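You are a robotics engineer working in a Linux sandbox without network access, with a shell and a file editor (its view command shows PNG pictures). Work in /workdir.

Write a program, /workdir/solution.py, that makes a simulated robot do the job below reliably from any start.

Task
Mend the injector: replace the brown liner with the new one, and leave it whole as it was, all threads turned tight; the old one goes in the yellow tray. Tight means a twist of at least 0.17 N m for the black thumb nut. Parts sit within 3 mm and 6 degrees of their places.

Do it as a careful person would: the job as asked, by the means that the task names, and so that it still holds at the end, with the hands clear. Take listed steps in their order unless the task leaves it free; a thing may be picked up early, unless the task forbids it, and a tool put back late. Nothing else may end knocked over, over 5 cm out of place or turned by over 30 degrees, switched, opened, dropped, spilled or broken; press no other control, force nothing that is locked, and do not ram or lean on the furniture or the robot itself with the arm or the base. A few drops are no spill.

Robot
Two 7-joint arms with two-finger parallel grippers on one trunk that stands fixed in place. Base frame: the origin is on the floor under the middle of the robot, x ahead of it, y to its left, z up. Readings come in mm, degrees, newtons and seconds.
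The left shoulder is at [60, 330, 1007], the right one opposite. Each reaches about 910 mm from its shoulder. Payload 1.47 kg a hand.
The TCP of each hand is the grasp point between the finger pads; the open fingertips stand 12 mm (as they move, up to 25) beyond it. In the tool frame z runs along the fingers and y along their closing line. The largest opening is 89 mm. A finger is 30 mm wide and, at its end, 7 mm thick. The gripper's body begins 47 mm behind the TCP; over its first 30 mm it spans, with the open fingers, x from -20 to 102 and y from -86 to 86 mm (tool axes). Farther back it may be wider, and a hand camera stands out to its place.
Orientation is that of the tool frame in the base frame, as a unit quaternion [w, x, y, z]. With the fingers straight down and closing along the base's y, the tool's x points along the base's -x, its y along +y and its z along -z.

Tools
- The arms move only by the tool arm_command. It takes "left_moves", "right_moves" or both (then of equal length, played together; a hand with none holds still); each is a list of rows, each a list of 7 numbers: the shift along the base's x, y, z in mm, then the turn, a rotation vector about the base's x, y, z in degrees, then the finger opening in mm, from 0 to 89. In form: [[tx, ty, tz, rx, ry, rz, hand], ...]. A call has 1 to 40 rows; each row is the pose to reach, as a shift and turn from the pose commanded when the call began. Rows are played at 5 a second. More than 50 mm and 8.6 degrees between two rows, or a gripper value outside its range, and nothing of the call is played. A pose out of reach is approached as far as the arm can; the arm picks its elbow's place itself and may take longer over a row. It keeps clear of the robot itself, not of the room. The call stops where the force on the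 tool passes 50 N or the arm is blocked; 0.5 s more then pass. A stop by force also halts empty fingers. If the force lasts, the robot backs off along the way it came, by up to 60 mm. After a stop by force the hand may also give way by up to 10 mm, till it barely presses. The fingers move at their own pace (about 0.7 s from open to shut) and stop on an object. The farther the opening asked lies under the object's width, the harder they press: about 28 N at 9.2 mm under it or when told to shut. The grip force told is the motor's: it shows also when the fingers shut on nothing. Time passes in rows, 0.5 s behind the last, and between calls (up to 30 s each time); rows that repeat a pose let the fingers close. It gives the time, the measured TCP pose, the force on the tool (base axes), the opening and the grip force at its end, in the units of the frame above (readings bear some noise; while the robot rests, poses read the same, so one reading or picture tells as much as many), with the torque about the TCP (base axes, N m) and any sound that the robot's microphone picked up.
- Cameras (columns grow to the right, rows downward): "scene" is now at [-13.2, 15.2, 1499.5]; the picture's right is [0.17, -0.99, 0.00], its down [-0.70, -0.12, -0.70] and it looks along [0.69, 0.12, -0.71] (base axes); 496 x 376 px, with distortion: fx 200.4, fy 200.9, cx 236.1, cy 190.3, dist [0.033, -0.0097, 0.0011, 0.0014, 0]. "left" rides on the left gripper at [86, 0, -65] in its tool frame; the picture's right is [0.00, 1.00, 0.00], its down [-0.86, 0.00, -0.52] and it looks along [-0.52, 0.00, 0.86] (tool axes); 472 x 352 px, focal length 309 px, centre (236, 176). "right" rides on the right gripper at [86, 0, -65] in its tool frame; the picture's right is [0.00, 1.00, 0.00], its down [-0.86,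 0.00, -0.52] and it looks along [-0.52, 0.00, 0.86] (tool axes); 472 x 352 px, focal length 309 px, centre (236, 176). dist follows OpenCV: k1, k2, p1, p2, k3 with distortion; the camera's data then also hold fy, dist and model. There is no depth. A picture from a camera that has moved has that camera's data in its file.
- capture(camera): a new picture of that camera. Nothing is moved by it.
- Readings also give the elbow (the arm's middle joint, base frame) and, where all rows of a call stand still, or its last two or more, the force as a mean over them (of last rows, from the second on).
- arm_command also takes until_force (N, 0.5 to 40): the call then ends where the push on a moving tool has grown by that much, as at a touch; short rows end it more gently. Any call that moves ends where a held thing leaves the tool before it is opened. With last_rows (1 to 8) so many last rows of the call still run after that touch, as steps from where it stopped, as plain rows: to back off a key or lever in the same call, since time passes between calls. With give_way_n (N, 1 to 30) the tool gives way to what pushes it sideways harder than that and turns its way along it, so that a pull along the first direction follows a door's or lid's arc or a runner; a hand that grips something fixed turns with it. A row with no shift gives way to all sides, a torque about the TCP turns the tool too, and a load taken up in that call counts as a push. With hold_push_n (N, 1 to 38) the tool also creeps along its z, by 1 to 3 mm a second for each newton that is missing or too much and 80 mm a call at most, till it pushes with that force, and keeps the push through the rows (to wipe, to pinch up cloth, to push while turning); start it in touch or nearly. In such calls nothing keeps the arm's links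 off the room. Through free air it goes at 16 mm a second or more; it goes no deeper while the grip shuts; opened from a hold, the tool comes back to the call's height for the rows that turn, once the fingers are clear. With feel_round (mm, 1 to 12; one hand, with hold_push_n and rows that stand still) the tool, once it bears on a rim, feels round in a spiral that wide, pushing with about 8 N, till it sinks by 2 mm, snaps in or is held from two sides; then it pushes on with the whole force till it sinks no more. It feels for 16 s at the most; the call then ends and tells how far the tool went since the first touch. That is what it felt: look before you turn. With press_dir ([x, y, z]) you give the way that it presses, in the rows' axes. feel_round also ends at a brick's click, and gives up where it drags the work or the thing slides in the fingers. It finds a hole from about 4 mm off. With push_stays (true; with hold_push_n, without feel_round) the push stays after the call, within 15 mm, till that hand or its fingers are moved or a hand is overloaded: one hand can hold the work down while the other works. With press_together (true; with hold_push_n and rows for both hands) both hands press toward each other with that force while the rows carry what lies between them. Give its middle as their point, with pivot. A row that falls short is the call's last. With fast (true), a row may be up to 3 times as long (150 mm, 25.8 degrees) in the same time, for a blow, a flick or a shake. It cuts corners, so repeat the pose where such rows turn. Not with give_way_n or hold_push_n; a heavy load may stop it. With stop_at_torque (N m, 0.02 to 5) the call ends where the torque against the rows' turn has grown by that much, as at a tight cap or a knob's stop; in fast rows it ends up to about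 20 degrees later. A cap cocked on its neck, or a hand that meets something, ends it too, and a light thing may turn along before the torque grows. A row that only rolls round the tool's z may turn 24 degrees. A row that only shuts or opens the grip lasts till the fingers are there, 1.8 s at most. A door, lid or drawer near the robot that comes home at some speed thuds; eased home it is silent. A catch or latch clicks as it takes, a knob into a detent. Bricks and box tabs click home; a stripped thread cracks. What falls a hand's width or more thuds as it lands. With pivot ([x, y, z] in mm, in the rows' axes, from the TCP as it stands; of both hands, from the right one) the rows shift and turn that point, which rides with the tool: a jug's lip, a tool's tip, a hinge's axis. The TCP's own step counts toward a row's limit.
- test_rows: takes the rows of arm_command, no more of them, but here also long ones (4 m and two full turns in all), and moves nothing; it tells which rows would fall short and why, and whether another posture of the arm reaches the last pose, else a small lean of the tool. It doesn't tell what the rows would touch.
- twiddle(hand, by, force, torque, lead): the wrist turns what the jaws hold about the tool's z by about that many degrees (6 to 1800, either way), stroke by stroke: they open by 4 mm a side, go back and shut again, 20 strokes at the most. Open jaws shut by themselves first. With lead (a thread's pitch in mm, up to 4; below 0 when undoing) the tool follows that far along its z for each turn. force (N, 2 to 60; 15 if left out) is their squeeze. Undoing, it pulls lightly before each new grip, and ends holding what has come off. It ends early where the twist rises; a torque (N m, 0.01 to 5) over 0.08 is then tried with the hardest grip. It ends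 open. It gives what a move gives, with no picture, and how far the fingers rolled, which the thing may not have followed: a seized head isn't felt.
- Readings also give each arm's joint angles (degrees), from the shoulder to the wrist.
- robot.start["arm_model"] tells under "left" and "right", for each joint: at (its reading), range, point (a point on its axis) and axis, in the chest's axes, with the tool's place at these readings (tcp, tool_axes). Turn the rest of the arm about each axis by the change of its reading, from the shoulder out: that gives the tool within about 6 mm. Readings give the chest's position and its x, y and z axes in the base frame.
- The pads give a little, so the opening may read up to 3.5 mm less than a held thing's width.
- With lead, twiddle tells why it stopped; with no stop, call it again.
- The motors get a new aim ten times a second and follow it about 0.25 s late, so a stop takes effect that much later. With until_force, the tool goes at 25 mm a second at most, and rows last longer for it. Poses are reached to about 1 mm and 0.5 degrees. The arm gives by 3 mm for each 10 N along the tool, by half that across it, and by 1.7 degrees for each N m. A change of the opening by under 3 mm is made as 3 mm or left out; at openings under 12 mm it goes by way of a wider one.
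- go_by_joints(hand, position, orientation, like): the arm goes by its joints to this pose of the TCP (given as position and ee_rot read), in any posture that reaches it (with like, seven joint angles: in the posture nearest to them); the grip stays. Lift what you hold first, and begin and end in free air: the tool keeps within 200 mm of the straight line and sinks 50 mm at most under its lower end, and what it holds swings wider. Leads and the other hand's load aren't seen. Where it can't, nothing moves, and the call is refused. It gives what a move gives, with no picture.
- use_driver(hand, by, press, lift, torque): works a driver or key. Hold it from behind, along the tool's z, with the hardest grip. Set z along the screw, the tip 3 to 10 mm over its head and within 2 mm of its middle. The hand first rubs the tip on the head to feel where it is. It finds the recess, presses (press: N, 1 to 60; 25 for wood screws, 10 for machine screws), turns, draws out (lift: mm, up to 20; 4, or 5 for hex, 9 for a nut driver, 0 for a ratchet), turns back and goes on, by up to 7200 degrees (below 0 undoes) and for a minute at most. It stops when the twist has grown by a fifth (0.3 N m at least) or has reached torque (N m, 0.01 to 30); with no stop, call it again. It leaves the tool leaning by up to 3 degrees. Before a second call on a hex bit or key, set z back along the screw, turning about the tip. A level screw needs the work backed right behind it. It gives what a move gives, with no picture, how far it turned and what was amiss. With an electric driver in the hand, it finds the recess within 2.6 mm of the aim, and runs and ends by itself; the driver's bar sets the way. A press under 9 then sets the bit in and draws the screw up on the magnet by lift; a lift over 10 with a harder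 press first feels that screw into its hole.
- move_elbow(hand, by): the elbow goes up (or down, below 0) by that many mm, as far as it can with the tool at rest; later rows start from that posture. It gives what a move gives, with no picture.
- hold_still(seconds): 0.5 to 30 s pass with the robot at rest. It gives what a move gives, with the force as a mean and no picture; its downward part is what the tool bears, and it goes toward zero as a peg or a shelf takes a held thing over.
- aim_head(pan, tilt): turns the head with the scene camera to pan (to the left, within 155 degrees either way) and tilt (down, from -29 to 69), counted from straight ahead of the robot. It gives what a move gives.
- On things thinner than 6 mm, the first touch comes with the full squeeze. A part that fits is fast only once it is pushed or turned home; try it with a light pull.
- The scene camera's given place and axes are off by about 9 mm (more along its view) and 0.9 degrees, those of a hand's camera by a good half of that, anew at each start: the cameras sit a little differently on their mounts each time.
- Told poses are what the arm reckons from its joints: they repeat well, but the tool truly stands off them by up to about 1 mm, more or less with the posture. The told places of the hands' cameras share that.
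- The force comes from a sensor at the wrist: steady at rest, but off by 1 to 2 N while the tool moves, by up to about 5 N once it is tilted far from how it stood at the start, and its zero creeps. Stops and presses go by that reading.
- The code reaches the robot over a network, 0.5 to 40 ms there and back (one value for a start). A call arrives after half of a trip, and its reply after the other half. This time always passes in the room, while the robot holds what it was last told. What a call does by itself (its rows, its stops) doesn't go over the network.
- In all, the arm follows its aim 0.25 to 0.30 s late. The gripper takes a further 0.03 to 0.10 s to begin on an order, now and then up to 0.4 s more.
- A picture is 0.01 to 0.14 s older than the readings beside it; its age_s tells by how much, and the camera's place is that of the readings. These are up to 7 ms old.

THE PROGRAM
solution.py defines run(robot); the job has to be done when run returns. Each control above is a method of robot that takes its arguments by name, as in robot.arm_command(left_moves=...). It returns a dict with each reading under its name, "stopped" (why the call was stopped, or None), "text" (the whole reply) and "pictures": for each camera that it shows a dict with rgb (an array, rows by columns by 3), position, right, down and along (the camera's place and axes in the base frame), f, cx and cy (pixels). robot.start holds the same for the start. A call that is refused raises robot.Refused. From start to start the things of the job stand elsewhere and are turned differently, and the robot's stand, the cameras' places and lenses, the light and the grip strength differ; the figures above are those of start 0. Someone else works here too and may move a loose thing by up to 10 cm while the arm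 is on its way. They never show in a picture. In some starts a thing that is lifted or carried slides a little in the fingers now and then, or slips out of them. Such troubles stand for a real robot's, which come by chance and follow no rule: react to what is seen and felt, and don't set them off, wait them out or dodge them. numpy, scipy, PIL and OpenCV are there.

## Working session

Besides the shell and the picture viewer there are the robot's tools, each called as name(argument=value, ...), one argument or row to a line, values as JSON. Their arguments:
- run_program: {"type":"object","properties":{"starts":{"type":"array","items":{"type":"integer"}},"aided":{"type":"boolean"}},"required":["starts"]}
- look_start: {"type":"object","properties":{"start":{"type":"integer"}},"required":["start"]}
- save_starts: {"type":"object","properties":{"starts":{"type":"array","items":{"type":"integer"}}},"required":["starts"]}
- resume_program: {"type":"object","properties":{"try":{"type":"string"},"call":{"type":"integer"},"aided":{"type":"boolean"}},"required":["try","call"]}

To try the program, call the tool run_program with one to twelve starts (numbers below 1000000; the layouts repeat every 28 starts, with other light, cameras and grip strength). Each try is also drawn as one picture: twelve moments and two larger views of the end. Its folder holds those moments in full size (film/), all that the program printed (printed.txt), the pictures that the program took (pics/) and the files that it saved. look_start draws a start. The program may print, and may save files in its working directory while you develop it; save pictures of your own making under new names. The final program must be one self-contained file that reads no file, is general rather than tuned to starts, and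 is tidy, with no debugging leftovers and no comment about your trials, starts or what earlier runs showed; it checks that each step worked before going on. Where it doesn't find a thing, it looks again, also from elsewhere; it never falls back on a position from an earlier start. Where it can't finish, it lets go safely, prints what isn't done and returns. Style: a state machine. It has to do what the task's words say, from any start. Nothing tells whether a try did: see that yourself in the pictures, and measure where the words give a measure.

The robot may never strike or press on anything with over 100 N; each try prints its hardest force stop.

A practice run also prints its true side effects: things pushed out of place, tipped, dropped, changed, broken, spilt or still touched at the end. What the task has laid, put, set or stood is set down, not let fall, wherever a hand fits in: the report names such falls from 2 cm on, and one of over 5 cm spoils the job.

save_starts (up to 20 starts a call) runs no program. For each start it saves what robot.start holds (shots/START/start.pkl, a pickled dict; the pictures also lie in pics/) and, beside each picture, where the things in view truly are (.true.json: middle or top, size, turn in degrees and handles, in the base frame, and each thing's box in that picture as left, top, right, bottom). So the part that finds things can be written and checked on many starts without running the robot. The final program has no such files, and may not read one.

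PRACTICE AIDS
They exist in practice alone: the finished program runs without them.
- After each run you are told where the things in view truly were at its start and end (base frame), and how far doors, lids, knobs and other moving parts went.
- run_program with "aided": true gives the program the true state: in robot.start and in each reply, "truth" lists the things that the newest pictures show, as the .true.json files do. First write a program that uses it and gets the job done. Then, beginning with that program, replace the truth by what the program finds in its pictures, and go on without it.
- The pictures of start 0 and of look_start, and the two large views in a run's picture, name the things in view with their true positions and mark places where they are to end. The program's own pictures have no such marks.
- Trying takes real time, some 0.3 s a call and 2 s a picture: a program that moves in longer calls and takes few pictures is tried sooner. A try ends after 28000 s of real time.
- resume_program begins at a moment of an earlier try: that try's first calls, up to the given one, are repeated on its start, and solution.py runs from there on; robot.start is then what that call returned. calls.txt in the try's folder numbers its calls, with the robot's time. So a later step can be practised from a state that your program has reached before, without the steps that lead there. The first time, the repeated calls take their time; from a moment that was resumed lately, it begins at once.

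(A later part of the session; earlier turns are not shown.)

```bash
cd /workdir/dev; cat p1_geom.py p2_model.py
```

```text
import cv2
import numpy as np
from scipy.spatial.transform import Rotation

BENCH = 750.0
UP = np.array([0.0, 0.0, 1.0])


# ---------------------------------------------------------------- poses (4 x 4 matrices, mm and degrees)

def shift(x=0.0, y=0.0, z=0.0):
    pose = np.eye(4)
    pose[:3, 3] = x, y, z
    return pose


def turn(x=0.0, y=0.0, z=0.0):
    pose = np.eye(4)
    pose[:3, :3] = Rotation.from_rotvec([x, y, z], degrees=True).as_matrix()
    return pose


def inverse(pose):
    back = np.eye(4)
    back[:3, :3] = pose[:3, :3].T
    back[:3, 3] = -pose[:3, :3].T @ pose[:3, 3]
    return back


def apply(pose, points):
    return np.asarray(points, float) @ pose[:3, :3].T + pose[:3, 3]


def nudge(six):
    return shift(*six[:3]) @ turn(*six[3:])


def rotvec(pose):
    return Rotation.from_matrix(pose[:3, :3]).as_rotvec(degrees=True)


def bearing(vector):
    return float(np.degrees(np.arctan2(vector[1], vector[0])))


def heading(degrees):
    return np.array([np.cos(np.radians(degrees)), np.sin(np.radians(degrees)), 0.0])


def wrap(degrees, period=360.0):
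    return (degrees + period / 2) % period - period / 2


def length(vector):
    return float(np.linalg.norm(vector))


def at(position, height):
    return np.array([position[0], position[1], height], float)


def yaw_of(pose):
    return bearing(pose[:3, 0])


def tilt_of(pose):
    return float(np.degrees(np.arccos(np.clip(pose[2, 2], -1, 1))))


def apart(one, other):
    """The distance between two places as seen from above."""
    return length(np.subtract(one[:2], other[:2]))


# ---------------------------------------------------------------- shapes

def disc(diameter, x=0.0, corners=24):
    angles = np.arange(corners) * 2 * np.pi / corners
    return np.stack([x + diameter / 2 * np.cos(angles), diameter / 2 * np.sin(angles)], 1)


def slab(long, wide, radius=0.0):
    points = []
    for quarter, (sx, sy) in enumerate([(1, 1), (-1, 1), (-1, -1), (1, -1)]):
        middle = np.array([sx * (long / 2 - radius), sy * (wide / 2 - radius)])
        for angle in np.linspace(0, 90, 5) if radius else [0]:
            points.append(middle + radius * heading(90 * quarter + angle)[:2])
    return np.array(points)


class Prism:
    """A convex outline drawn out from z = low to z = high. A flat one is a mark on a face."""

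    def __init__(self, colour, outline, low, high):
        self.colour, self.outline, self.low, self.high = colour, outline, low, high
        sides = np.roll(outline, -1, 0) - outline
        normals = np.stack([sides[:, 1], -sides[:, 0], 0 * sides[:, 0]], 1)
        normals /= np.linalg.norm(normals, axis=1)[:, None]
        self.normals = np.vstack([normals, UP, -UP])
        self.offsets = np.r_[(normals[:, :2] * outline).sum(1), high, -low]
        self.middle = np.r_[outline.mean(0), (low + high) / 2]

    def entry(self, eye, rays, grow=0.0):
        """For each ray, the multiple of it at which it enters the prism (inf for a miss)."""
        room = self.offsets + grow - self.normals @ eye
        rate = rays @ self.normals.T
        rate[np.abs(rate) < 1e-9] = 1e-9
        reach = room / rate
        enter = np.where(rate < 0, reach, -np.inf).max(1)
        leave = np.where(rate > 0, reach, np.inf).min(1)
        return np.where((enter <= leave + 1e-9) & (leave > 0), enter, np.inf)

    def distance(self, points):
        return (points @ self.normals.T - self.offsets).max(-1)

    def corners(self):
        return np.vstack([np.c_[self.outline, np.full(len(self.outline), z)] for z in (self.low, self.high)])

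    def silhouette(self, eye, spacing):
        """Points on the outline seen from the eye, and the outline's direction at each."""
        count = len(self.outline)
        facing = self.normals @ eye > self.offsets
        side, lower, upper = facing[:count], *np.split(self.corners(), 2)
        if self.low == self.high:
            edges = [(upper, np.roll(upper, -1, 0), np.full(count, facing[-2]))]
        else:
            edges = [(upper, np.roll(upper, -1, 0), side != facing[-2]),
                     (lower, np.roll(lower, -1, 0), side != facing[-1]),
                     (lower, upper, side != np.roll(side, 1))]
        points, tangents = [np.zeros((0, 3))], [np.zeros((0, 3))]
        for starts, ends, used in edges:
            for start, end in zip(starts[used], ends[used]):
                span = length(end - start)
                steps = max(1, int(span / spacing))
                points.append(start + np.outer((np.arange(steps) + 0.5) / steps, end - start))
                tangents.append(np.tile((end - start) / span, (steps, 1)))
        return np.vstack(points), np.vstack(tangents)


def corners_of(shape):
    return np.vstack([prism.corners() for prism in shape])


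def edges_of(shape, spacing=4.0):
    """Points along all edges of a shape."""
    points = []
    for prism in shape:
        lower, upper = np.split(prism.corners(), 2)
        for starts, ends in ((lower, upper), (lower, np.roll(lower, 1, 0)), (upper, np.roll(upper, 1, 0))):
            count = int(np.linalg.norm(ends - starts, axis=1).max() / spacing) + 1
            points.append(np.linspace(starts, ends, count, endpoint=False).reshape(-1, 3))
    return np.vstack(points)


def moved(shape, x=0.0, z=0.0):
    return [Prism(prism.colour, prism.outline + [x, 0], prism.low + z, prism.high + z) for prism in shape]


# Each shape stands on z = 0 of its own frame. The injector's bar runs along its x.
PLATE_TOP, FLANGE_TOP, STUD_TOP, STUD_X = 10.5, 76.0, 99.0, 45.0
LINER_LENGTH, HOLDER_TOP, HOLDER_FLOOR, TRAY_FLOOR, TRAY_RIM = 78.0, 35.0, 4.0, 4.0, 24.0
BODY = [Prism('teal', slab(150, 120), 0, PLATE_TOP),
        Prism('column', slab(48, 44.5, 3), PLATE_TOP, 68.5),
        Prism('grey', slab(115, 36.5, 9), 68.5, FLANGE_TOP),
        *(Prism('steel', disc(5, x, 8), FLANGE_TOP, STUD_TOP) for x in (STUD_X, -STUD_X))]
HEAD = [Prism('grey', slab(112, 30.2, 8), 0, 10), Prism('grey', disc(23), 10, 23),
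        Prism('green', disc(20.3), 23, 35.5), Prism('red', disc(5.2, 0, 12), 36, 36),
        *(Prism('hole', disc(5.5, x, 12), 10, 10) for x in (STUD_X, -STUD_X))]
NUT = [Prism('black', disc(13), 0, 6.5), Prism('black', disc(24.4), 6.5, 20)]
RING = [Prism('black', disc(15.7), 0, 8.6)]
OLD_LINER = [Prism('brown', disc(6.35, 0, 12), 0, LINER_LENGTH)]
NEW_LINER = [Prism('blue', disc(6.35, 0, 12), 0, LINER_LENGTH)]
WORKTOP = [Prism('bench', slab(4000, 4000), -100, 0)]
HOLDER = [Prism('white', disc(92), 0, HOLDER_TOP)]
TRAY = [Prism('yellow', slab(130, 110), 0, TRAY_FLOOR),
        *(Prism('yellow', slab(4, 110) + [x, 0], 0, TRAY_RIM) for x in (63, -63)),
        *(Prism('yellow', slab(130, 4) + [0, y], 0, TRAY_RIM) for y in (53, -53))]


def fingertip(opening):
    """How far the fingertips stand beyond the TCP."""
    return float(np.interp(opening, [25, 33, 40, 60, 89], [24.7, 24.2, 23.7, 20.6, 11.6]))


def finger_shape(opening, grow=0.0):
    """Pads, ribs and links of both fingers in the tool's frame."""
    tip, shape = fingertip(opening), []
    for side in (1, -1):
        for wide, thick, low, high in ((30, 7, tip - 40, tip), (22, 12.5, tip - 40, tip - 9), (30, 38, -60, tip - 32)):
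            outline = slab(wide + 2 * grow, thick + grow) + [0, side * (opening + thick + grow) / 2]
            shape.append(Prism('finger', outline, low, high + grow))
    return shape


def gripper_shape(opening):
    """The fingers and, with some room to spare, the gripper's body and the wrist, in the tool's frame."""
    return finger_shape(opening) + [Prism('body', slab(136, 184) + [41, 0], -77, -43),
                                    Prism('body', slab(160, 184) + [29, 0], -160, -72), Prism('body', slab(120, 120), -320, -160)]


def contrast_table():
    """The step of colour, as weights of red, green and blue, from a face to what lies beside it."""
    brightness = np.ones(3) / 3
    table = {('red', 'green'): np.array([-0.5, 0.5, 0.0]), ('hole', 'grey'): brightness}
    for dark in ('black', 'teal', 'brown'):
        for light in ('grey', 'bench', 'white', 'yellow'):
            table[dark, light], table[light, dark] = brightness, -brightness
    for light in ('grey', 'bench', 'white'):
        table['green', light] = np.array([0.7, -0.3, 0.0])
        table['blue', light] = np.array([0.7, 0.0, -0.3])
    table['green', 'yellow'] = table['blue', 'yellow'] = np.array([1.0, 0.0, 0.0])
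    table['yellow', 'bench'] = np.array([-0.3, 0.0, 1.0])
    table['grey', 'bench'] = np.array([0.6, 0.4, -0.6])
    table['green', 'teal'] = np.array([0.0, -1.0, 0.5])
    table['black', 'teal'] = np.array([0.0, 0.5, 0.5])
    table['blue', 'teal'] = np.array([0.0, 0.0, -1.0])
    table['brown', 'teal'] = np.array([-0.5, 0.25, 0.25])
    return table


CONTRAST = contrast_table()
WEAK_EDGE = 3.0
PIXEL_ORIGIN = -0.5
```

```bash
cd /workdir/dev; cat p3_fit.py p4_find.py
```

```text
# ---------------------------------------------------------------- pictures and fitting shapes to them

class Picture:
    """A picture with its camera's pose (x right, y down, z along the view)."""

    def __init__(self, data):
        self.rgb = np.asarray(data['rgb'], np.float32)
        self.focal = np.array([data['f'], data.get('fy', data['f'])], float)
        self.centre = np.array([data['cx'], data['cy']], float)
        self.dist = np.array(data.get('dist', np.zeros(5)), float)
        self.told = shift(*data['position'])
        axes = np.stack([data['right'], data['down'], data['along']], 1)
        self.told[:3, :3] = Rotation.from_matrix(axes).as_matrix()
        self.pose = self.told
        self.tool = None
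        self.fingers = []

    def pixels(self, local):
        """Pixel places of points given in the camera's own frame."""
        x, y = (local[..., axis] / np.maximum(local[..., 2], 1.0) for axis in (0, 1))
        k1, k2, p1, p2, _ = self.dist
        r2 = np.minimum(x * x + y * y, 4.0)
        gain = 1 + k1 * r2 + k2 * r2 * r2
        bent = np.stack([x * gain + 2 * p1 * x * y + p2 * (r2 + 2 * x * x),
                         y * gain + p1 * (r2 + 2 * y * y) + 2 * p2 * x * y], -1)
        return bent * self.focal + self.centre + PIXEL_ORIGIN

    def project(self, points):
        return self.pixels(apply(inverse(self.pose), points))

    def rays(self, pixels):
        flat = (np.asarray(pixels, float) - self.centre - PIXEL_ORIGIN) / self.focal
        return np.c_[flat, np.ones(len(flat))] @ self.pose[:3, :3].T

    def inside(self, pixels, margin=0.0):
        size = np.array(self.rgb.shape[1::-1]) - 1
        return ((pixels >= margin) & (pixels <= size - margin)).all(-1)

    def sample(self, pixels):
        pixels = pixels.astype(np.float32)
        return cv2.remap(self.rgb, pixels[..., 0], pixels[..., 1], cv2.INTER_LINEAR, borderMode=cv2.BORDER_REPLICATE)


def cast(picture, pixels, scene):
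    """For each pixel, the index in the scene (a list of prisms with poses) of what it shows, or -1, and its depth."""
    rays, eye = picture.rays(pixels), picture.pose[:3, 3]
    depths = np.full((len(scene) + 1, len(rays)), 1e6)
    for index, (prism, pose) in enumerate(scene):
        grow = 0.05 if prism.low == prism.high else 0.0
        back = inverse(pose)
        depths[index + 1] = prism.entry(apply(back, eye), rays @ back[:3, :3].T, grow)
    return depths.argmin(0) - 1, depths.min(0)


def placed(shape, pose):
    return [(prism, pose) for prism in shape]


def distance_to(scene, points):
    """How far each point is from the nearest prism of the scene; below 0 inside it."""
    return np.min([prism.distance(apply(inverse(pose), points)) for prism, pose in scene], 0)


def edge_samples(picture, shape, pose, others, spacing):
    """Where the shape's outline should show with clear contrast: its points in the shape's frame, the
    outward direction in the picture and the expected step of colour."""
    scene = placed(shape, pose) + others + picture.fingers
    eye = apply(inverse(pose), picture.pose[:3, 3])
    found = [(index, *prism.silhouette(eye, spacing)) for index, prism in enumerate(shape)]
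    owner = np.concatenate([np.full(len(points), index) for index, points, _ in found])
    points, tangents = (np.vstack([item[k] for item in found]) for k in (1, 2))
    pixels = picture.project(apply(pose, points))
    along = picture.project(apply(pose, points + 0.1 * tangents)) - pixels
    along /= np.linalg.norm(along, axis=1)[:, None] + 1e-9
    outward = np.stack([along[:, 1], -along[:, 0]], 1)
    middles = picture.project(apply(pose, np.array([prism.middle for prism in shape])))[owner]
    outward *= np.sign(((pixels - middles) * outward).sum(1))[:, None]
    probes = [pixels + outward * offset for offset in (-0.3, -2.0, 0.3, 3.0)]
    shown = cast(picture, np.vstack(probes), scene)[0].reshape(4, -1)
    names = np.array([prism.colour for prism, _ in scene] + ['bench'])[shown]
    keep = picture.inside(pixels, 4) & (shown[0] == owner) & (names[1] == names[0]) & (names[2] == names[3])
    steps = np.array([CONTRAST.get(pair, np.zeros(3)) for pair in zip(names[0], names[3])]).reshape(-1, 3)
    keep &= steps.any(1)
    return points[keep], outward[keep], steps[keep]


def find_edges(picture, pixels, outward, steps, radius):
    """How far outward of each pixel the edge lies, and how strong it is."""
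    offsets = np.arange(-radius - 1, radius + 1.01, 0.5)
    along = np.stack([-outward[:, 1], outward[:, 0]], 1)
    line = pixels[:, None] + outward[:, None] * offsets[None, :, None]
    colours = sum(picture.sample(line + along[:, None] * side) for side in (-1, 0, 1)) / 3
    profile = (colours * steps[:, None]).sum(2)
    slope = profile[:, 2:] - profile[:, :-2]
    nearness = 1 - 0.3 * (offsets[2:-2] / radius) ** 2
    best = (slope[:, 1:-1] * nearness).argmax(1) + 1
    before, peak, after = (slope[np.arange(len(best)), best + k] for k in (-1, 0, 1))
    fine = np.clip(0.5 * (after - before) / np.maximum(2 * peak - before - after, 1e-6), -1, 1)
    return offsets[best + 1] + 0.5 * fine, peak


def fit_edges(items, sigmas, radii, spacing=2.5):
    """Finds the numbers that lay the shapes' outlines on the pictures' edges.

    Each item is (picture, shape, others, locate); locate(numbers) gives the camera's pose and the
    shape's. The numbers start at zero and are held there loosely by their sigmas. Returns them and, for
    each item, how many of its outline's points lie on an edge, and how many were tried."""
    sigmas = np.array(sigmas, float)
    numbers = np.zeros(len(sigmas))

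    def pixels_of(picture, locate, points, values):
        camera, pose = locate(values)
        return picture.pixels(apply(inverse(camera) @ pose, points))

    for radius in radii:
        rows, misses, weights, owners = [], [], [], []
        for index, (picture, shape, others, locate) in enumerate(items):
            picture.pose, pose = locate(numbers)
            points, outward, steps = edge_samples(picture, shape, pose, others, spacing)
            if len(points):
                pixels = pixels_of(picture, locate, points, numbers)
                miss, strength = find_edges(picture, pixels, outward, steps, radius)
                moved = [pixels_of(picture, locate, points, numbers + 0.01 * unit) for unit in np.eye(len(numbers))]
                rows.append(np.stack([((new - pixels) * outward).sum(1) / 0.01 for new in moved], 1))
                misses.append(miss)
                weights.append(np.clip((strength - WEAK_EDGE) / (2 * WEAK_EDGE), 0, 1))
                owners.append(np.full(len(points), index))
        if not rows:
            return numbers, [(0, 0)] * len(items)
        jacobian, miss, weight, owner = np.vstack(rows), *map(np.concatenate, (misses, weights, owners))
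        step = np.zeros(len(numbers))
        for scale in np.geomspace(radius, max(0.5, radius / 6), 6):
            trust = weight / (1 + ((miss - jacobian @ step) / scale) ** 2) ** 2
            step = np.linalg.solve(jacobian.T * trust @ jacobian + np.diag(sigmas ** -2),
                                   jacobian.T @ (trust * miss) - numbers / sigmas ** 2)
        numbers = numbers + step
    good = (np.abs(miss - jacobian @ step) < 1.0) & (weight > 0)
    return numbers, [(good[owner == k].sum(), (owner == k).sum()) for k in range(len(items))]


def pooled(marks):
    """The share and the count of points on an edge, over all pictures of a fit."""
    count, total = np.sum(marks, 0)
    return count / max(total, 1), int(count)


# ---------------------------------------------------------------- finding things by colour

def colour_maps(picture):
    """For each colour, how much each pixel looks like it (0 to 1), judged against the bench's white."""
    rgb = cv2.GaussianBlur(picture.rgb, (0, 0), 0.6)
    flat = rgb[::3, ::3].reshape(-1, 3)
    level = flat.mean(1)
    white = np.median(flat[(level >= np.percentile(level, 70)) & (level <= np.percentile(level, 92))], 0)
    red, green, blue = np.moveaxis(rgb / white, 2, 0)
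    light = (red + green + blue) / 3
    spread = np.maximum(np.maximum(red, green), blue) - np.minimum(np.minimum(red, green), blue)

    def ramp(value, low, high):
        return np.clip((value - low) / (high - low), 0, 1).astype(np.float32)

    cool = (np.minimum(green, blue) - red) / (light + 0.1)
    warm, ruddy = ((red - other) / (light + 0.1) for other in (blue, green))
    pale = ramp(cv2.GaussianBlur((blue - green) / (light + 0.1), (0, 0), 0.8), 0.008, 0.022) * ramp(light, 1.0, 0.9)
    smooth = cv2.medianBlur(light.astype(np.float32), 5)
    even = smooth / cv2.dilate(smooth, np.ones((15, 15), np.uint8)).clip(0.1)
    return {'teal': ramp(cool, 0.04, 0.12) * ramp(light, 0.65, 0.5) * ramp(np.abs(green - blue), 0.14, 0.08),
            'yellow': ramp((np.minimum(red, green) - blue) / (light + 0.1), 0.3, 0.5),
            'green': ramp((green - np.maximum(red, blue)) / (light + 0.1), 0.1, 0.22),
            'blue': ramp((blue - red) / (light + 0.1), 0.08, 0.3) * ramp(blue - green, 0.0, 0.05),
            'brown': ramp(warm, 0.06, 0.13) * ramp(warm, 0.74, 0.62) * ramp(ruddy, 0.03, 0.08) * ramp(red, 0.72, 0.6),
            'black': ramp(light, 0.48, 0.36) * ramp(spread / (light + 0.1), 0.2, 0.12),
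            'grey': np.maximum(pale, ramp(light, 0.52, 0.42)) * ramp(spread / (light + 0.1), 0.2, 0.14),
            'bench': ramp(light, 0.6, 0.72) * ramp(spread, 0.18, 0.12),
            'even': ramp(even, 0.82, 0.88)}


class View:
    """A picture's colours, and how much of it the fingers and the known things cover."""

    def __init__(self, picture, scene):
        self.picture, self.maps = picture, colour_maps(picture)
        rows, columns = picture.rgb.shape[:2]
        pixels = np.stack(np.meshgrid(np.arange(0.5, columns, 2), np.arange(0.5, rows, 2)), -1)
        scene = list(scene) + picture.fingers
        shown, depth = (values.reshape(pixels.shape[:2]) for values in cast(picture, pixels.reshape(-1, 2), scene))
        self.names = np.array([prism.colour for prism, _ in scene] + ['unknown'])[shown]
        self.depth = depth.astype(np.float32)
        self.free = {}

    def read(self, colour, points):
        """How much each of rows by columns of points looks like a colour, and whether the picture tells."""
        local = apply(inverse(self.picture.pose), points)
        pixels = self.picture.pixels(local).astype(np.float32)
        if colour not in self.free:
            self.free[colour] = cv2.erode(self.depth * ~np.isin(self.names, [colour, 'finger']), np.ones((3, 3), np.uint8))
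        free = cv2.remap(self.free[colour], pixels / 2 - 0.25, None, cv2.INTER_NEAREST)
        return cv2.remap(self.maps[colour], pixels, None, cv2.INTER_LINEAR), (local[..., 2] > 20) & (local[..., 2] < free + 3)


class Plan:
    """The colours of several pictures, laid over the part of the bench that the hand can work on."""
    CELL = 2.0
    XS, YS = np.arange(330, 900, CELL), np.arange(-480, 680, CELL)
    GRID = np.stack([*np.meshgrid(XS, YS, indexing='ij'), np.zeros((len(XS), len(YS)))], -1)

    def __init__(self, pictures, scene=()):
        self.scene = list(scene)
        self.views = [View(picture, scene) for picture in pictures]

    @classmethod
    def cells(cls, points):
        """The grid's indices of points."""
        return tuple(np.clip(np.round((points[..., axis] - values[0]) / cls.CELL).astype(int), 0, len(values) - 1)
                     for axis, values in enumerate((cls.XS, cls.YS)))

    def presence(self, colour, points, strict=0.0, untold=0.0):
        """How much points look like a colour: the pictures' mean or, the stricter, the least of them."""
        values, told = (np.array(stack) for stack in zip(*(view.read(colour, points) for view in self.views)))
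        mean = (values * told).sum(0) / np.maximum(told.sum(0), 1)
        least = np.where(told, values, 1).min(0)
        return np.where(told.any(0), mean + strict * (least - mean), untold).astype(np.float32)

    def layer(self, colour, height):
        return self.presence(colour, self.GRID + height * UP)

    def find_slab(self, colour, long, wide, height):
        """The best match of a coloured rectangle with bench round it: its score and its pose on the bench."""
        inner = self.layer(colour, BENCH + height)
        outer = self.layer('bench', BENCH + height) - inner
        span = np.arange(-60, 61) * self.CELL
        dx, dy = np.meshgrid(span, span, indexing='ij')
        best = (-1.0, None)
        for yaw in np.arange(0, 180, 4.0):
            c, s, _ = heading(yaw)
            gap = np.maximum(np.abs(dx * c + dy * s) - long / 2, np.abs(dy * c - dx * s) - wide / 2)
            bands = [((gap > low) & (gap < high)).astype(np.float32) for low, high in ((-24, -1), (1, 12))]
            score = sum(cv2.filter2D(image, -1, band / band.sum(), borderType=cv2.BORDER_CONSTANT)
                        for image, band in zip((1.4 * inner, 0.6 * outer), bands)) / 2
            cell = np.unravel_index(score.argmax(), score.shape)
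            if score[cell] > best[0]:
                best = (float(score[cell]), shift(*at(self.GRID[cell], BENCH)) @ turn(z=yaw))
        return best

    def find_rod(self, colour, low, high):
        """The best match of a thin upright rod between two heights: its score and its pose on the bench."""
        stack = [self.layer(colour, BENCH + height) for height in np.linspace(low, high, 6)]
        thin = [image - cv2.morphologyEx(image, cv2.MORPH_OPEN, np.ones((11, 11), np.uint8)) for image in stack]
        score = cv2.GaussianBlur(0.5 * (np.mean(thin, 0) + np.min(thin, 0)), (0, 0), 0.8)
        cell = np.unravel_index(score.argmax(), score.shape)
        return float(score[cell]), shift(*at(self.GRID[cell], BENCH))

    def room(self, place):
        """For each cell of the bench round a place: how far it is from anything, and from the bench's edge."""
        bare = (self.layer('bench', BENCH) > 0.5) & (self.layer('even', BENCH) > 0.62)
        bare = cv2.morphologyEx(cv2.medianBlur(bare.astype(np.uint8), 3), cv2.MORPH_OPEN, np.ones((9, 9), np.uint8))
        labels = cv2.connectedComponents(bare, connectivity=4)[1]
        near = np.linalg.norm(self.GRID - at(place, 0), axis=2) < 130
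        bare = (labels == np.bincount(labels[near & (bare > 0)]).argmax()).astype(np.uint8)
        bench = cv2.fillConvexPoly(bare.copy(), cv2.convexHull(cv2.findNonZero(bare)), 1)
        return [cv2.distanceTransform(np.pad(mask, 1), cv2.DIST_L2, 5)[1:-1, 1:-1] * self.CELL for mask in (bare, bench)]

    def find_specks(self, colour, width, liking):
        """Places of small things of a colour that lie on the bench or on the known things, the likeliest first.
        The liking tells for each cell what is added to its score."""
        ground = self.GRID + BENCH * UP
        for prism, pose in self.scene:
            if tilt_of(pose) < 5 and prism.colour != 'steel':
                local = apply(inverse(pose), ground)
                over = prism.distance(local * [1, 1, 0] + prism.high * UP) < 1e-6
                ground[over, 2] = np.maximum(ground[over, 2], pose[2, 3] + prism.high)
        heights = np.array([3.0, 9.0, 16.0, 24.0, 32.0, 42.0, 54.0])
        scores = []
        for height in heights:
            image = self.presence(colour, ground + height * UP, 0.5)
            image -= cv2.morphologyEx(image, cv2.MORPH_OPEN, np.ones((21, 21), np.uint8))
            scores.append(cv2.GaussianBlur(image, (0, 0), width / self.CELL / 4) - 0.002 * height)
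        levels, score = np.argmax(scores, 0), np.max(scores, 0)
        score = np.where(score > 0.25, score + liking, -np.inf)
        while np.isfinite(score.max()):
            cell = np.unravel_index(score.argmax(), score.shape)
            dbg('speck', ground[cell] + heights[levels[cell]] * UP, score[cell] - liking[cell], liking[cell])
            yield ground[cell] + heights[levels[cell]] * UP
            score[np.linalg.norm(self.GRID - self.GRID[cell], axis=2) < 45] = -np.inf

    def find_poses(self, shape, colour, spot, tilt):
        """The two best poses in which a shape, resting on something, fills what the pictures show round a spot. The
        spot lies on the shape's part of the given colour. The shape has the given tilt or, with None, any."""
        random = np.random.default_rng(0)
        solids = [prism for prism in shape if prism.low < prism.high]
        marked, corners = [prism for prism in solids if prism.colour == colour][-1], corners_of(solids)
        cloud = random.uniform(corners.min(0) - 4, corners.max(0) + 4, (20000, 3))
        gaps = np.array([prism.distance(cloud) for prism in solids])
        gap, names = gaps.min(0), np.array([prism.colour for prism in solids])[gaps.argmin(0)]
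        probes = [(name, weight / len(set(names)), cloud[(names == name) & (gap > low) & (gap < high)][:70])
                  for name in sorted(set(names)) for weight, low, high in ((1.0, -2.0, -0.5), (-0.7, 1.5, 4.0))]
        probes.append((colour, 0.3, at(marked.middle, 0) + np.outer([marked.low + 2, marked.high - 2], UP)))
        near = [item for item in self.scene if distance_to([item], spot) < 90] + placed(WORKTOP, shift(z=BENCH))

        def score(turns, places):
            def lay(points):
                return np.einsum('nij,mj->nmi', turns.as_matrix(), points - marked.middle) + places[:, None]
            fill = sum(weight * self.presence(name, lay(points), 0.5, 0.4).mean(1) for name, weight, points in probes)
            return fill - 0.03 * np.abs(distance_to(near, lay(corners[::2])).min(1))

        count, freedom = (800, np.ones(3)) if tilt is None else (300, UP)
        turns = Rotation.from_rotvec(random.normal(size=(count, 3)) * 3 * freedom) * Rotation.from_euler('x', tilt or 0, degrees=True)
        along = random.uniform(-0.4, 0.4, count) * (marked.high - marked.low)
        places = spot + random.normal(size=(count, 3)) * 3 + turns.apply(np.outer(along, UP))
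        scores = score(turns, places)
        for scale, count in zip(np.geomspace(1.2, 0.08, 90), np.geomspace(count, 40, 90).astype(int)):
            best = np.argsort(-scores)[:count]
            turns, places, scores = turns[best], places[best], scores[best]
            steps = random.normal(size=(count, 7)) * scale * random.random((count, 3)).repeat([3, 3, 1], 1)
            new_turns = Rotation.from_rotvec(0.5 * steps[:, :3] * freedom) * turns
            new_places = places + 7 * steps[:, 3:6] + turns.apply(np.outer(steps[:, 6] * (marked.high - marked.low) / 2, UP))
            new_scores = score(new_turns, new_places)
            better = (new_scores > scores)[:, None]
            turns = Rotation.from_quat(np.where(better, new_turns.as_quat(), turns.as_quat()))
            places, scores = np.where(better, new_places, places), np.maximum(new_scores, scores)
        poses = [shift(*places[k]) @ turn(*turns[k].as_rotvec(degrees=True)) @ shift(*-marked.middle) for k in np.argsort(-scores)]
        return poses[:1] + [pose for pose in poses if abs(pose[:3, 2] @ poses[0][:3, 2]) < 0.9][:1]
```

```bash
cd /workdir/dev; cat p5_hand.py p6_world.py
```

```text
# ---------------------------------------------------------------- the hand

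class Trouble(Exception):
    """A step didn't work."""


class Slipped(Trouble):
    """The held thing has left the fingers."""


class Hopeless(Trouble):
    """The job can't be finished."""


def stance(position, yaw, pitch=0.0):
    """The tool's pose. At yaw 0 its camera looks along x; a pitch above 0 swings the fingers that way."""
    return shift(*position) @ turn(z=yaw) @ turn(y=180 - pitch)


class Hand:
    """One arm with its gripper and camera. Its yaw is counted on through the range of the last joint."""
    STRETCH, WRIST_BACK, WRIST_ASIDE = 641.0, 247.0, 76.0

    def __init__(self, robot, side):
        self.robot, self.side = robot, side
        self.sense = 1 if side == 'left' else -1
        self.shoulder = np.add(robot.start['chest position'], robot.start['arm_model'][side]['point'][0])
        self.reply = robot.start
        self.opening = 89.0
        self.holding = False
        self.mount = inverse(self.pose) @ Picture(robot.start['pictures'][side]).told

    def reading(self, name):
        return np.array(self.reply[f'{self.side}_{name}'], float)

    @property
    def position(self):
        return self.reading('position')

    @property
    def width(self):
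        return float(self.reading('width'))

    @property
    def pose(self):
        pose = shift(*self.position)
        pose[:3, :3] = Rotation.from_quat(np.roll(self.reading('ee_rot'), -1)).as_matrix()
        return pose

    @property
    def yaw(self):
        expected = self.mid_yaw(self.position) + self.sense * self.reading('joint angles')[6]
        return expected + wrap(bearing(self.pose[:3, 1]) - 90 - expected)

    @property
    def pitch(self):
        fingers = self.pose[:3, 2]
        return float(np.degrees(np.arctan2(fingers @ heading(self.yaw), -fingers[2])))

    @property
    def twist(self):
        return float(self.reading('ft_torque')[2])

    @property
    def contorted(self):
        joints = self.reading('joint angles')
        return abs(joints[2]) > 60 or abs(joints[4]) > 60 or joints[5] < 15

    def mid_yaw(self, position):
        """The yaw at which the last joint stands in the middle of its range."""
        return bearing(position - self.shoulder) + 180 * self.sense

    def easy_yaw(self, position, yaw, period=360.0):
        """Of the yaws that are alike, the one that suits the last joint."""
        liked = self.mid_yaw(position) - (0 if period > 180 else 45 * self.sense)
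        return liked + wrap(yaw - liked, period)

    def slack(self, pose):
        """By how much the arm could stretch beyond this pose."""
        fingers = pose[:3, 2]
        arm = pose[:3, 3] - self.WRIST_BACK * fingers - self.shoulder
        aside = arm - (arm @ fingers) * fingers
        return self.STRETCH - length(arm - self.WRIST_ASIDE * aside / length(aside))

    def within_reach(self, position, spare=12.0, yaw=0.0, pitch=0.0):
        """The nearest place that the hand reaches."""
        position = np.array(position, float)
        while self.slack(stance(position, yaw, pitch)) < spare:
            position = position - heading(bearing(position - self.shoulder))
        return position

    def play(self, rows, **options):
        """Plays rows of shift and turn with the present opening. Tells whether they ran to their end."""
        rows = [[float(value) for value in (*row, self.opening)] for row in rows]
        self.reply = self.robot.arm_command(**{self.side + '_moves': rows}, **options)
        if self.holding and (self.width < self.opening + 2 or 'left the tool' in (self.reply['stopped'] or '')):
            self.holding = False
            raise Slipped('it slipped out of the fingers')
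        return not self.reply['stopped']

    def path(self, start, goal, step):
        """Poses on the straight way between two stances, drawn in where the arm wouldn't reach."""
        spare = min(8.0, *(self.slack(stance(end[:3], *end[3:])) - 0.1 for end in (start, goal)))
        spots = np.array([np.r_[self.within_reach(spot[:3], spare, *spot[3:]), spot[3:]] for spot in np.linspace(start, goal, 100)])
        gaps = np.diff(spots, axis=0)
        effort = np.r_[0, np.cumsum(np.maximum(np.linalg.norm(gaps[:, :3], axis=1) / step, np.linalg.norm(gaps[:, 3:], axis=1) / 8))]
        marks = np.linspace(0, effort[-1], int(effort[-1]) + 2)[1:]
        return np.stack([np.interp(marks, effort, column) for column in spots.T], 1)

    def rows_to(self, spots):
        back = inverse(self.pose)
        return [[*(spot[:3] - self.position), *rotvec(stance(spot[:3], *spot[3:]) @ back)] for spot in spots]

    def can_reach(self, position, yaw, pitch, height):
        """Asks whether the arm can go over to a place at the given height, and down to it."""
        now, over = (np.r_[self.within_reach(at(spot, height), 3, *angles), angles]
                     for spot, angles in ((self.position, (self.yaw, self.pitch)), (position, (yaw, pitch))))
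        spots = self.path(now, over, 35.0)
        rows = self.rows_to([*spots[::len(spots) // 30 + 1], over, np.r_[position, yaw, pitch]])
        reply = self.robot.test_rows(**{self.side + '_moves': [[*map(float, row), self.opening] for row in rows]})
        dbg('test', position, yaw - self.mid_yaw(position), pitch, reply['text'][:300])
        return 'every row is in reach' in reply['text']

    def go(self, position=None, yaw=None, pitch=0.0, step=35.0, within=1.5):
        """Goes to a pose through free air and makes sure that it got there."""
        goal = np.r_[self.position if position is None else position, self.yaw if yaw is None else yaw, pitch]
        for attempt in range(8):
            now = np.r_[self.position, self.yaw, self.pitch]
            off, askew = length((goal - now)[:3]), length((goal - now)[3:])
            if off < (within if attempt < 3 else 1.5) and askew < (0.7 if attempt < 3 else 1.5):
                return
            spots = self.path(now, goal, step)
            rows = self.rows_to(spots[:21])
            if not self.play(rows + rows[-1:] * (len(spots) <= 21)):
                raise Trouble('the hand was stopped on its way')
            if 'out of reach' in self.reply['text'] and length(self.position - goal[:3]) > off - 2 > 0:
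                break
        raise Trouble('a pose is out of reach')

    def slide(self, way, step=10.0, **options):
        """Shifts the hand without turning it. Tells whether it went all the way."""
        way = np.asarray(way, float)
        count = int(np.clip(np.ceil(length(way) / step), 1, 39))
        rows = [[*(way * k / count), 0, 0, 0] for k in range(1, count + 1)]
        return self.play(rows + rows[-1:], **options)

    def touch(self, way, force=2.0, step=1.5):
        """Shifts the hand till it meets something. Tells whether it did."""
        return not self.slide(way, step, until_force=force)

    def roll(self, degrees, step=22.5, opening=None, rise=0.0, **options):
        """Turns the upright hand about its own axis, after setting its fingers and its height or else coming to
        rest. Tells whether it went all the way."""
        count = int(np.ceil(abs(degrees) / step)) or 1
        rows = [[0, 0, rise, 0, 0, degrees * k / count] for k in range(1, count + 1)]
        if opening is not None:
            self.opening, self.holding = opening, False
            return self.play([[0] * 6, [0] * 6, [0, 0, rise, 0, 0, 0]] + rows, **options)
        return self.play(rows + rows[-1:] * 2, **options)

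    def move_to(self, position, force=3.0, step=1.2):
        """Goes toward a place through what may be in the way. Tells by how much it fell short."""
        for attempt in range(4):
            before = self.position
            if not self.touch(position - before, force, step):
                return 0.0
            if attempt and length(self.position - before) < 1.0:
                break
        return length(position - self.position)

    def open_to(self, opening):
        if opening != self.opening:
            self.opening, self.holding = opening, False
            self.play([[0] * 6] * 2)

    def grip(self, width):
        """Shuts the fingers on a thing of this width."""
        self.opening = max(0.0, width - 10)
        self.play([[0] * 6] * 3)
        self.check_grip(width)

    def check_grip(self, width):
        if abs(self.width - width + 0.4) > 2.0:
            raise Trouble(f'the fingers shut to {self.width:.1f} mm instead of {width:.1f}')
        self.holding = True

    def unwind(self, position, yaw):
        """Goes by the joints to a pose with the fingers down, in the plain posture with the elbow up."""
        like = [-self.sense * bearing(position - self.shoulder), 20, 0, 90, 0, 70, self.sense * (yaw - self.mid_yaw(position))]
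        orientation = np.roll(Rotation.from_matrix(stance(position, yaw)[:3, :3]).as_quat(), 1)
        self.reply = self.robot.go_by_joints(hand=self.side, position=[float(value) for value in position],
                                             orientation=orientation.tolist(), like=[float(value) for value in like])

    def look(self):
        picture = Picture(self.robot.capture(camera=self.side)['pictures'][self.side])
        picture.tool = self.pose
        picture.pose = picture.tool @ self.mount
        picture.fingers = placed(finger_shape(self.width, 1.5), picture.tool)
        return picture


# ---------------------------------------------------------------- what is where

THREAD_LENGTH = 5.0
HOVER, LOOKOUT = BENCH + 152.0, BENCH + 240.0


class Part:
    """A loose part. Its place is 'injector', 'holder', 'bench' (standing), 'astray', 'hand', 'tray' or 'lost'.
    Its pose is in the tool's frame while it is held, else in the base frame."""

    def __init__(self, name, shape, width, span, floor, seat, rim, rests):
        marked = shape[2 if shape is HEAD else -1]
        self.name, self.shape, self.colour = name, shape, marked.colour
        self.core = np.outer(np.linspace(marked.low + 2, marked.high - 2, 12), UP)      # its axis where it has that colour
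        self.width = width      # its diameter where it is gripped
        self.span = span        # the stretch of its axis where it is gripped
        self.floor = floor      # how far over its foot the fingertips stay
        self.seat = seat        # its pose in the injector's frame
        self.rim = rim          # the height in that frame at which it stands when it misses its hole or pin
        self.opening = width + (9.5 if shape is NUT else 14)
        self.reversible = len(shape) == 1
        self.middle = (corners_of(shape).min(0) + corners_of(shape).max(0)) / 2
        self.rests = rests      # the tilts at which it rests, each with how far from it it may be let go
        self.least_share = 0.45 if shape is HEAD else 0.6       # of its outline that shows where it is
        self.place, self.pose = 'injector', None
        self.thread = 'on' if shape is NUT else None      # then 'off', 'snug' and 'tight'
        self.lean = 0.0         # the hand's pitch for putting it down
        self.square = True      # whether it sits in the fingers well enough to be fitted
        self.misses = []        # the hand's yaws and pitches that have been tried since it was last lifted

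    def turned_over(self, pose):
        return pose @ shift(z=self.shape[0].high) @ turn(x=180)


class World:
    """What the robot knows about the things on the bench."""

    def __init__(self, hand):
        self.hand = hand
        self.nuts = [Part(f'the {name} thumb nut', NUT, 24.4, (6.5, 20), 5.0, shift(x, 0, 86), STUD_TOP, {0: 10, 49: 6, 90: 12, 180: 0})
                     for name, x in (('first', STUD_X), ('second', -STUD_X))]
        self.head = Part('the head', HEAD, 23.0, (10, 35), 12.0, shift(z=FLANGE_TOP), STUD_TOP, {0: 42, 101: 0, 180: 0})
        self.ring = Part('the seal ring', RING, 15.7, (0, 8.6), 1.8, shift(z=FLANGE_TOP), 16 + LINER_LENGTH, {0: 40, 90: 0})
        self.old, self.new = (Part(name, shape, 6.35, (52, LINER_LENGTH), 63.0, shift(z=16), FLANGE_TOP, {0: 1, 90: 0})
                              for name, shape in (('the brown liner', OLD_LINER), ('the new liner', NEW_LINER)))
        self.new.place = 'holder'
        self.parts = [*self.nuts, self.head, self.ring, self.old, self.new]
        self.injector = self.holder = self.tray = None
        self.room = self.margin = None
        self.back = np.inf      # where the clutter at the back of the bench begins

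    def first(self, *places):
        return next((part for part in self.parts if part.place in places), None)

    def seat_of(self, part):
        return part.seat @ shift(z=THREAD_LENGTH if part.thread == 'off' else 0.0)

    def pose_of(self, part):
        if part.place == 'injector':
            return self.injector @ self.seat_of(part)
        return self.hand.pose @ part.pose if part.place == 'hand' else part.pose

    def gap_under(self, part):
        """How far a part is over its seat."""
        return self.pose_of(part)[2, 3] - BENCH - self.seat_of(part)[2, 3]

    def lose(self, part):
        part.pose, part.place = self.pose_of(part), 'lost'

    def set_holder(self, pose):
        self.holder, self.new.pose, self.new.place = pose, pose @ shift(z=HOLDER_FLOOR), 'holder'

    def set_bench(self, plan):
        self.room, self.margin = plan.room(self.injector[:3, 3])
        bare = self.room[:, np.abs(Plan.YS - self.injector[1, 3]) < 300] > 0
        self.back = float(np.percentile((bare * Plan.XS[:, None]).max(0)[bare.any(0)], 10))

    def assembly(self):
        """The shape of the injector with the parts that are on it."""
        shape = list(BODY)
        for part in self.parts:
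            if part.place == 'injector':
                shape += moved(part.shape, *self.seat_of(part)[[0, 2], 3])
        return shape

    def scene(self, *without):
        """All known prisms with their poses, but for those of the given parts and shapes."""
        things = [(BODY, self.injector), (HOLDER, self.holder), (TRAY, self.tray)]
        things = [(shape, pose) for shape, pose in things if not any(shape is thing for thing in without)]
        things += [(part.shape, self.pose_of(part)) for part in self.parts if part not in without and part.place not in ('lost', 'tray')]
        return [item for shape, pose in things if pose is not None for item in placed(shape, pose)]

    def cruising_height(self, pitch):
        """The height at which the hand and its load pass over everything, on the way to this pitch."""
        held = self.first('hand')
        top = max(apply(pose, prism.corners())[:, 2].max() for prism, pose in self.scene(held))
        points = corners_of(finger_shape(20))
        if held:
            points = np.vstack([points, apply(held.pose, corners_of(held.shape))])
        hang = max(-apply(stance([0, 0, 0], 0, angle), points)[:, 2].min() for angle in np.linspace(self.hand.pitch, pitch, 6))
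        return max(HOVER, top + 14 + hang)

    def sight(self, name, shape, start, others, pictures):
        """The pose of a thing that stands on the bench about where it stood."""
        items = [(picture, shape, others, lambda n, picture=picture: (picture.pose, start @ shift(*n[:2]) @ turn(z=n[2])))
                 for picture in pictures]
        numbers, marks = fit_edges(items, [8, 8, 6], (8, 5, 3, 2, 2))
        share, count = pooled(marks)
        dbg(name, numbers, share, count)
        if share < 0.6 or count < 40:
            raise Trouble(f"{name} isn't where it was")
        return start @ shift(*numbers[:2]) @ turn(z=numbers[2])

    def sight_injector(self, *pictures):
        others = self.scene(BODY, *(part for part in self.parts if part.place == 'injector'))
        self.injector = self.sight('the injector', self.assembly(), self.injector, others, pictures)

    def sight_tray(self, *pictures):
        self.tray = self.sight('the tray', TRAY, self.tray, self.scene(TRAY), pictures)

    def sight_part(self, part, pictures, start, sigmas, radii=(10, 6, 4, 3, 2), frame=None):
        """Fits a part's outline to pictures, shifting and turning it in the given frame or its own. Gives its pose,
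        and the share of its outline that was seen."""
        frame = start if frame is None else frame
        others = self.scene(part)

        def pose(numbers):
            return frame @ nudge(numbers) @ inverse(frame) @ start

        items = [(picture, part.shape, others, lambda n, picture=picture: (picture.pose, pose(n))) for picture in pictures]
        numbers, marks = fit_edges(items, np.maximum(sigmas, 1e-3), radii, spacing=1.5)
        share, count = pooled(marks)
        dbg(part.name, part.place, numbers, share, count)
        return pose(numbers), share * (count >= 6)

    def is_seated(self, part, pictures):
        """Whether pictures show a part in its place on the injector."""
        seat = self.injector @ self.seat_of(part)
        pose, share = self.sight_part(part, pictures, seat, [0.5, 0.5, 4, 0, 0, 0], (6, 4, 3, 2))
        return share > part.least_share - 0.1 and apart(pose[:3, 3], seat[:3, 3]) < 2 and -7 < pose[2, 3] - seat[2, 3] < (7 if part.thread == 'on' else 3)

    def find_again(self, pictures):
        """Notes where pictures show the injector, the tray and the holder, which may have been moved."""
        plan = Plan(pictures)
        for name, sight, (score, pose) in (('injector', self.sight_injector, plan.find_slab('teal', 150, 120, PLATE_TOP)),
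                                           ('tray', self.sight_tray, plan.find_slab('yellow', 130, 110, 18))):
            known = getattr(self, name)
            dbg('again', name, score, pose[:3, 3] - known[:3, 3], wrap(yaw_of(pose) - yaw_of(known), 180))
            if score > 0.55:
                setattr(self, name, shift(*pose[:3, 3]) @ turn(z=yaw_of(known) + wrap(yaw_of(pose) - yaw_of(known), 180)))
                try:
                    sight(*pictures)
                except Trouble:
                    setattr(self, name, known)
        score, pose = plan.find_rod('blue', 40, 78)
        dbg('again', 'rod', score, pose[:3, 3])
        if self.new.place in ('holder', 'lost') and score > 0.45 and apart(pose[:3, 3], self.injector[:3, 3]) > 80:
            self.set_holder(pose)

    def lies_in_tray(self, part, pictures):
        """Whether pictures show most of a liner on the tray's floor."""
        floor = apply(self.tray, np.stack(np.meshgrid(np.arange(-60, 61), np.arange(-50, 51), TRAY_FLOOR + 3), -1)[:, :, 0])
        area = Plan(pictures, placed(TRAY, self.tray)).presence(part.colour, floor, 0.5).sum()
        dbg('area', area)
        return area > 0.3 * part.width * LINER_LENGTH

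    def identify(self, part, pictures, spot):
        """Finds how a part lies near a spot: at one of the tilts at which it rests, or leaning on something. Tells
        whether it is there."""
        plan = Plan(pictures, self.scene(part))
        liking = -np.linalg.norm(Plan.GRID - at(spot, 0), axis=2) / 100
        spot = next(plan.find_specks(part.colour, part.width, liking), spot)
        ground, fits = plan.scene + placed(WORKTOP, shift(z=BENCH)), []
        for tilt in (*part.rests, None):
            for pose in plan.find_poses(part.shape, part.colour, spot, tilt):
                frame, free = shift(*apply(pose, part.middle)), 6 * (tilt is None)
                for yaw in np.arange(0, 180, 12) if part is self.head and tilt in (0, 180) else [0]:
                    start = frame @ turn(z=yaw) @ inverse(frame) @ pose
                    fitted, share = self.sight_part(part, pictures, start, [3, 3, 2, free, free, 6], (6, 3, 2, 2), frame)
                    gap = distance_to(ground, apply(fitted, edges_of(part.shape))).min()
                    fill = plan.presence(part.colour, apply(fitted, part.core)[None], untold=0.5).mean()
                    dbg('fit', tilt, share, gap, fill)
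                    fits.append((share - 0.01 * free - 0.04 * max(abs(gap) - 1.5, 0) - max(0.5 - fill, 0), fitted))
        merit, pose = max(fits, key=lambda fit: fit[0])
        if merit < part.least_share - 0.1:
            return False
        if part.reversible and pose[2, 2] < 0:
            pose = part.turned_over(pose)
        part.pose, part.place = pose, 'astray'
        return True
```

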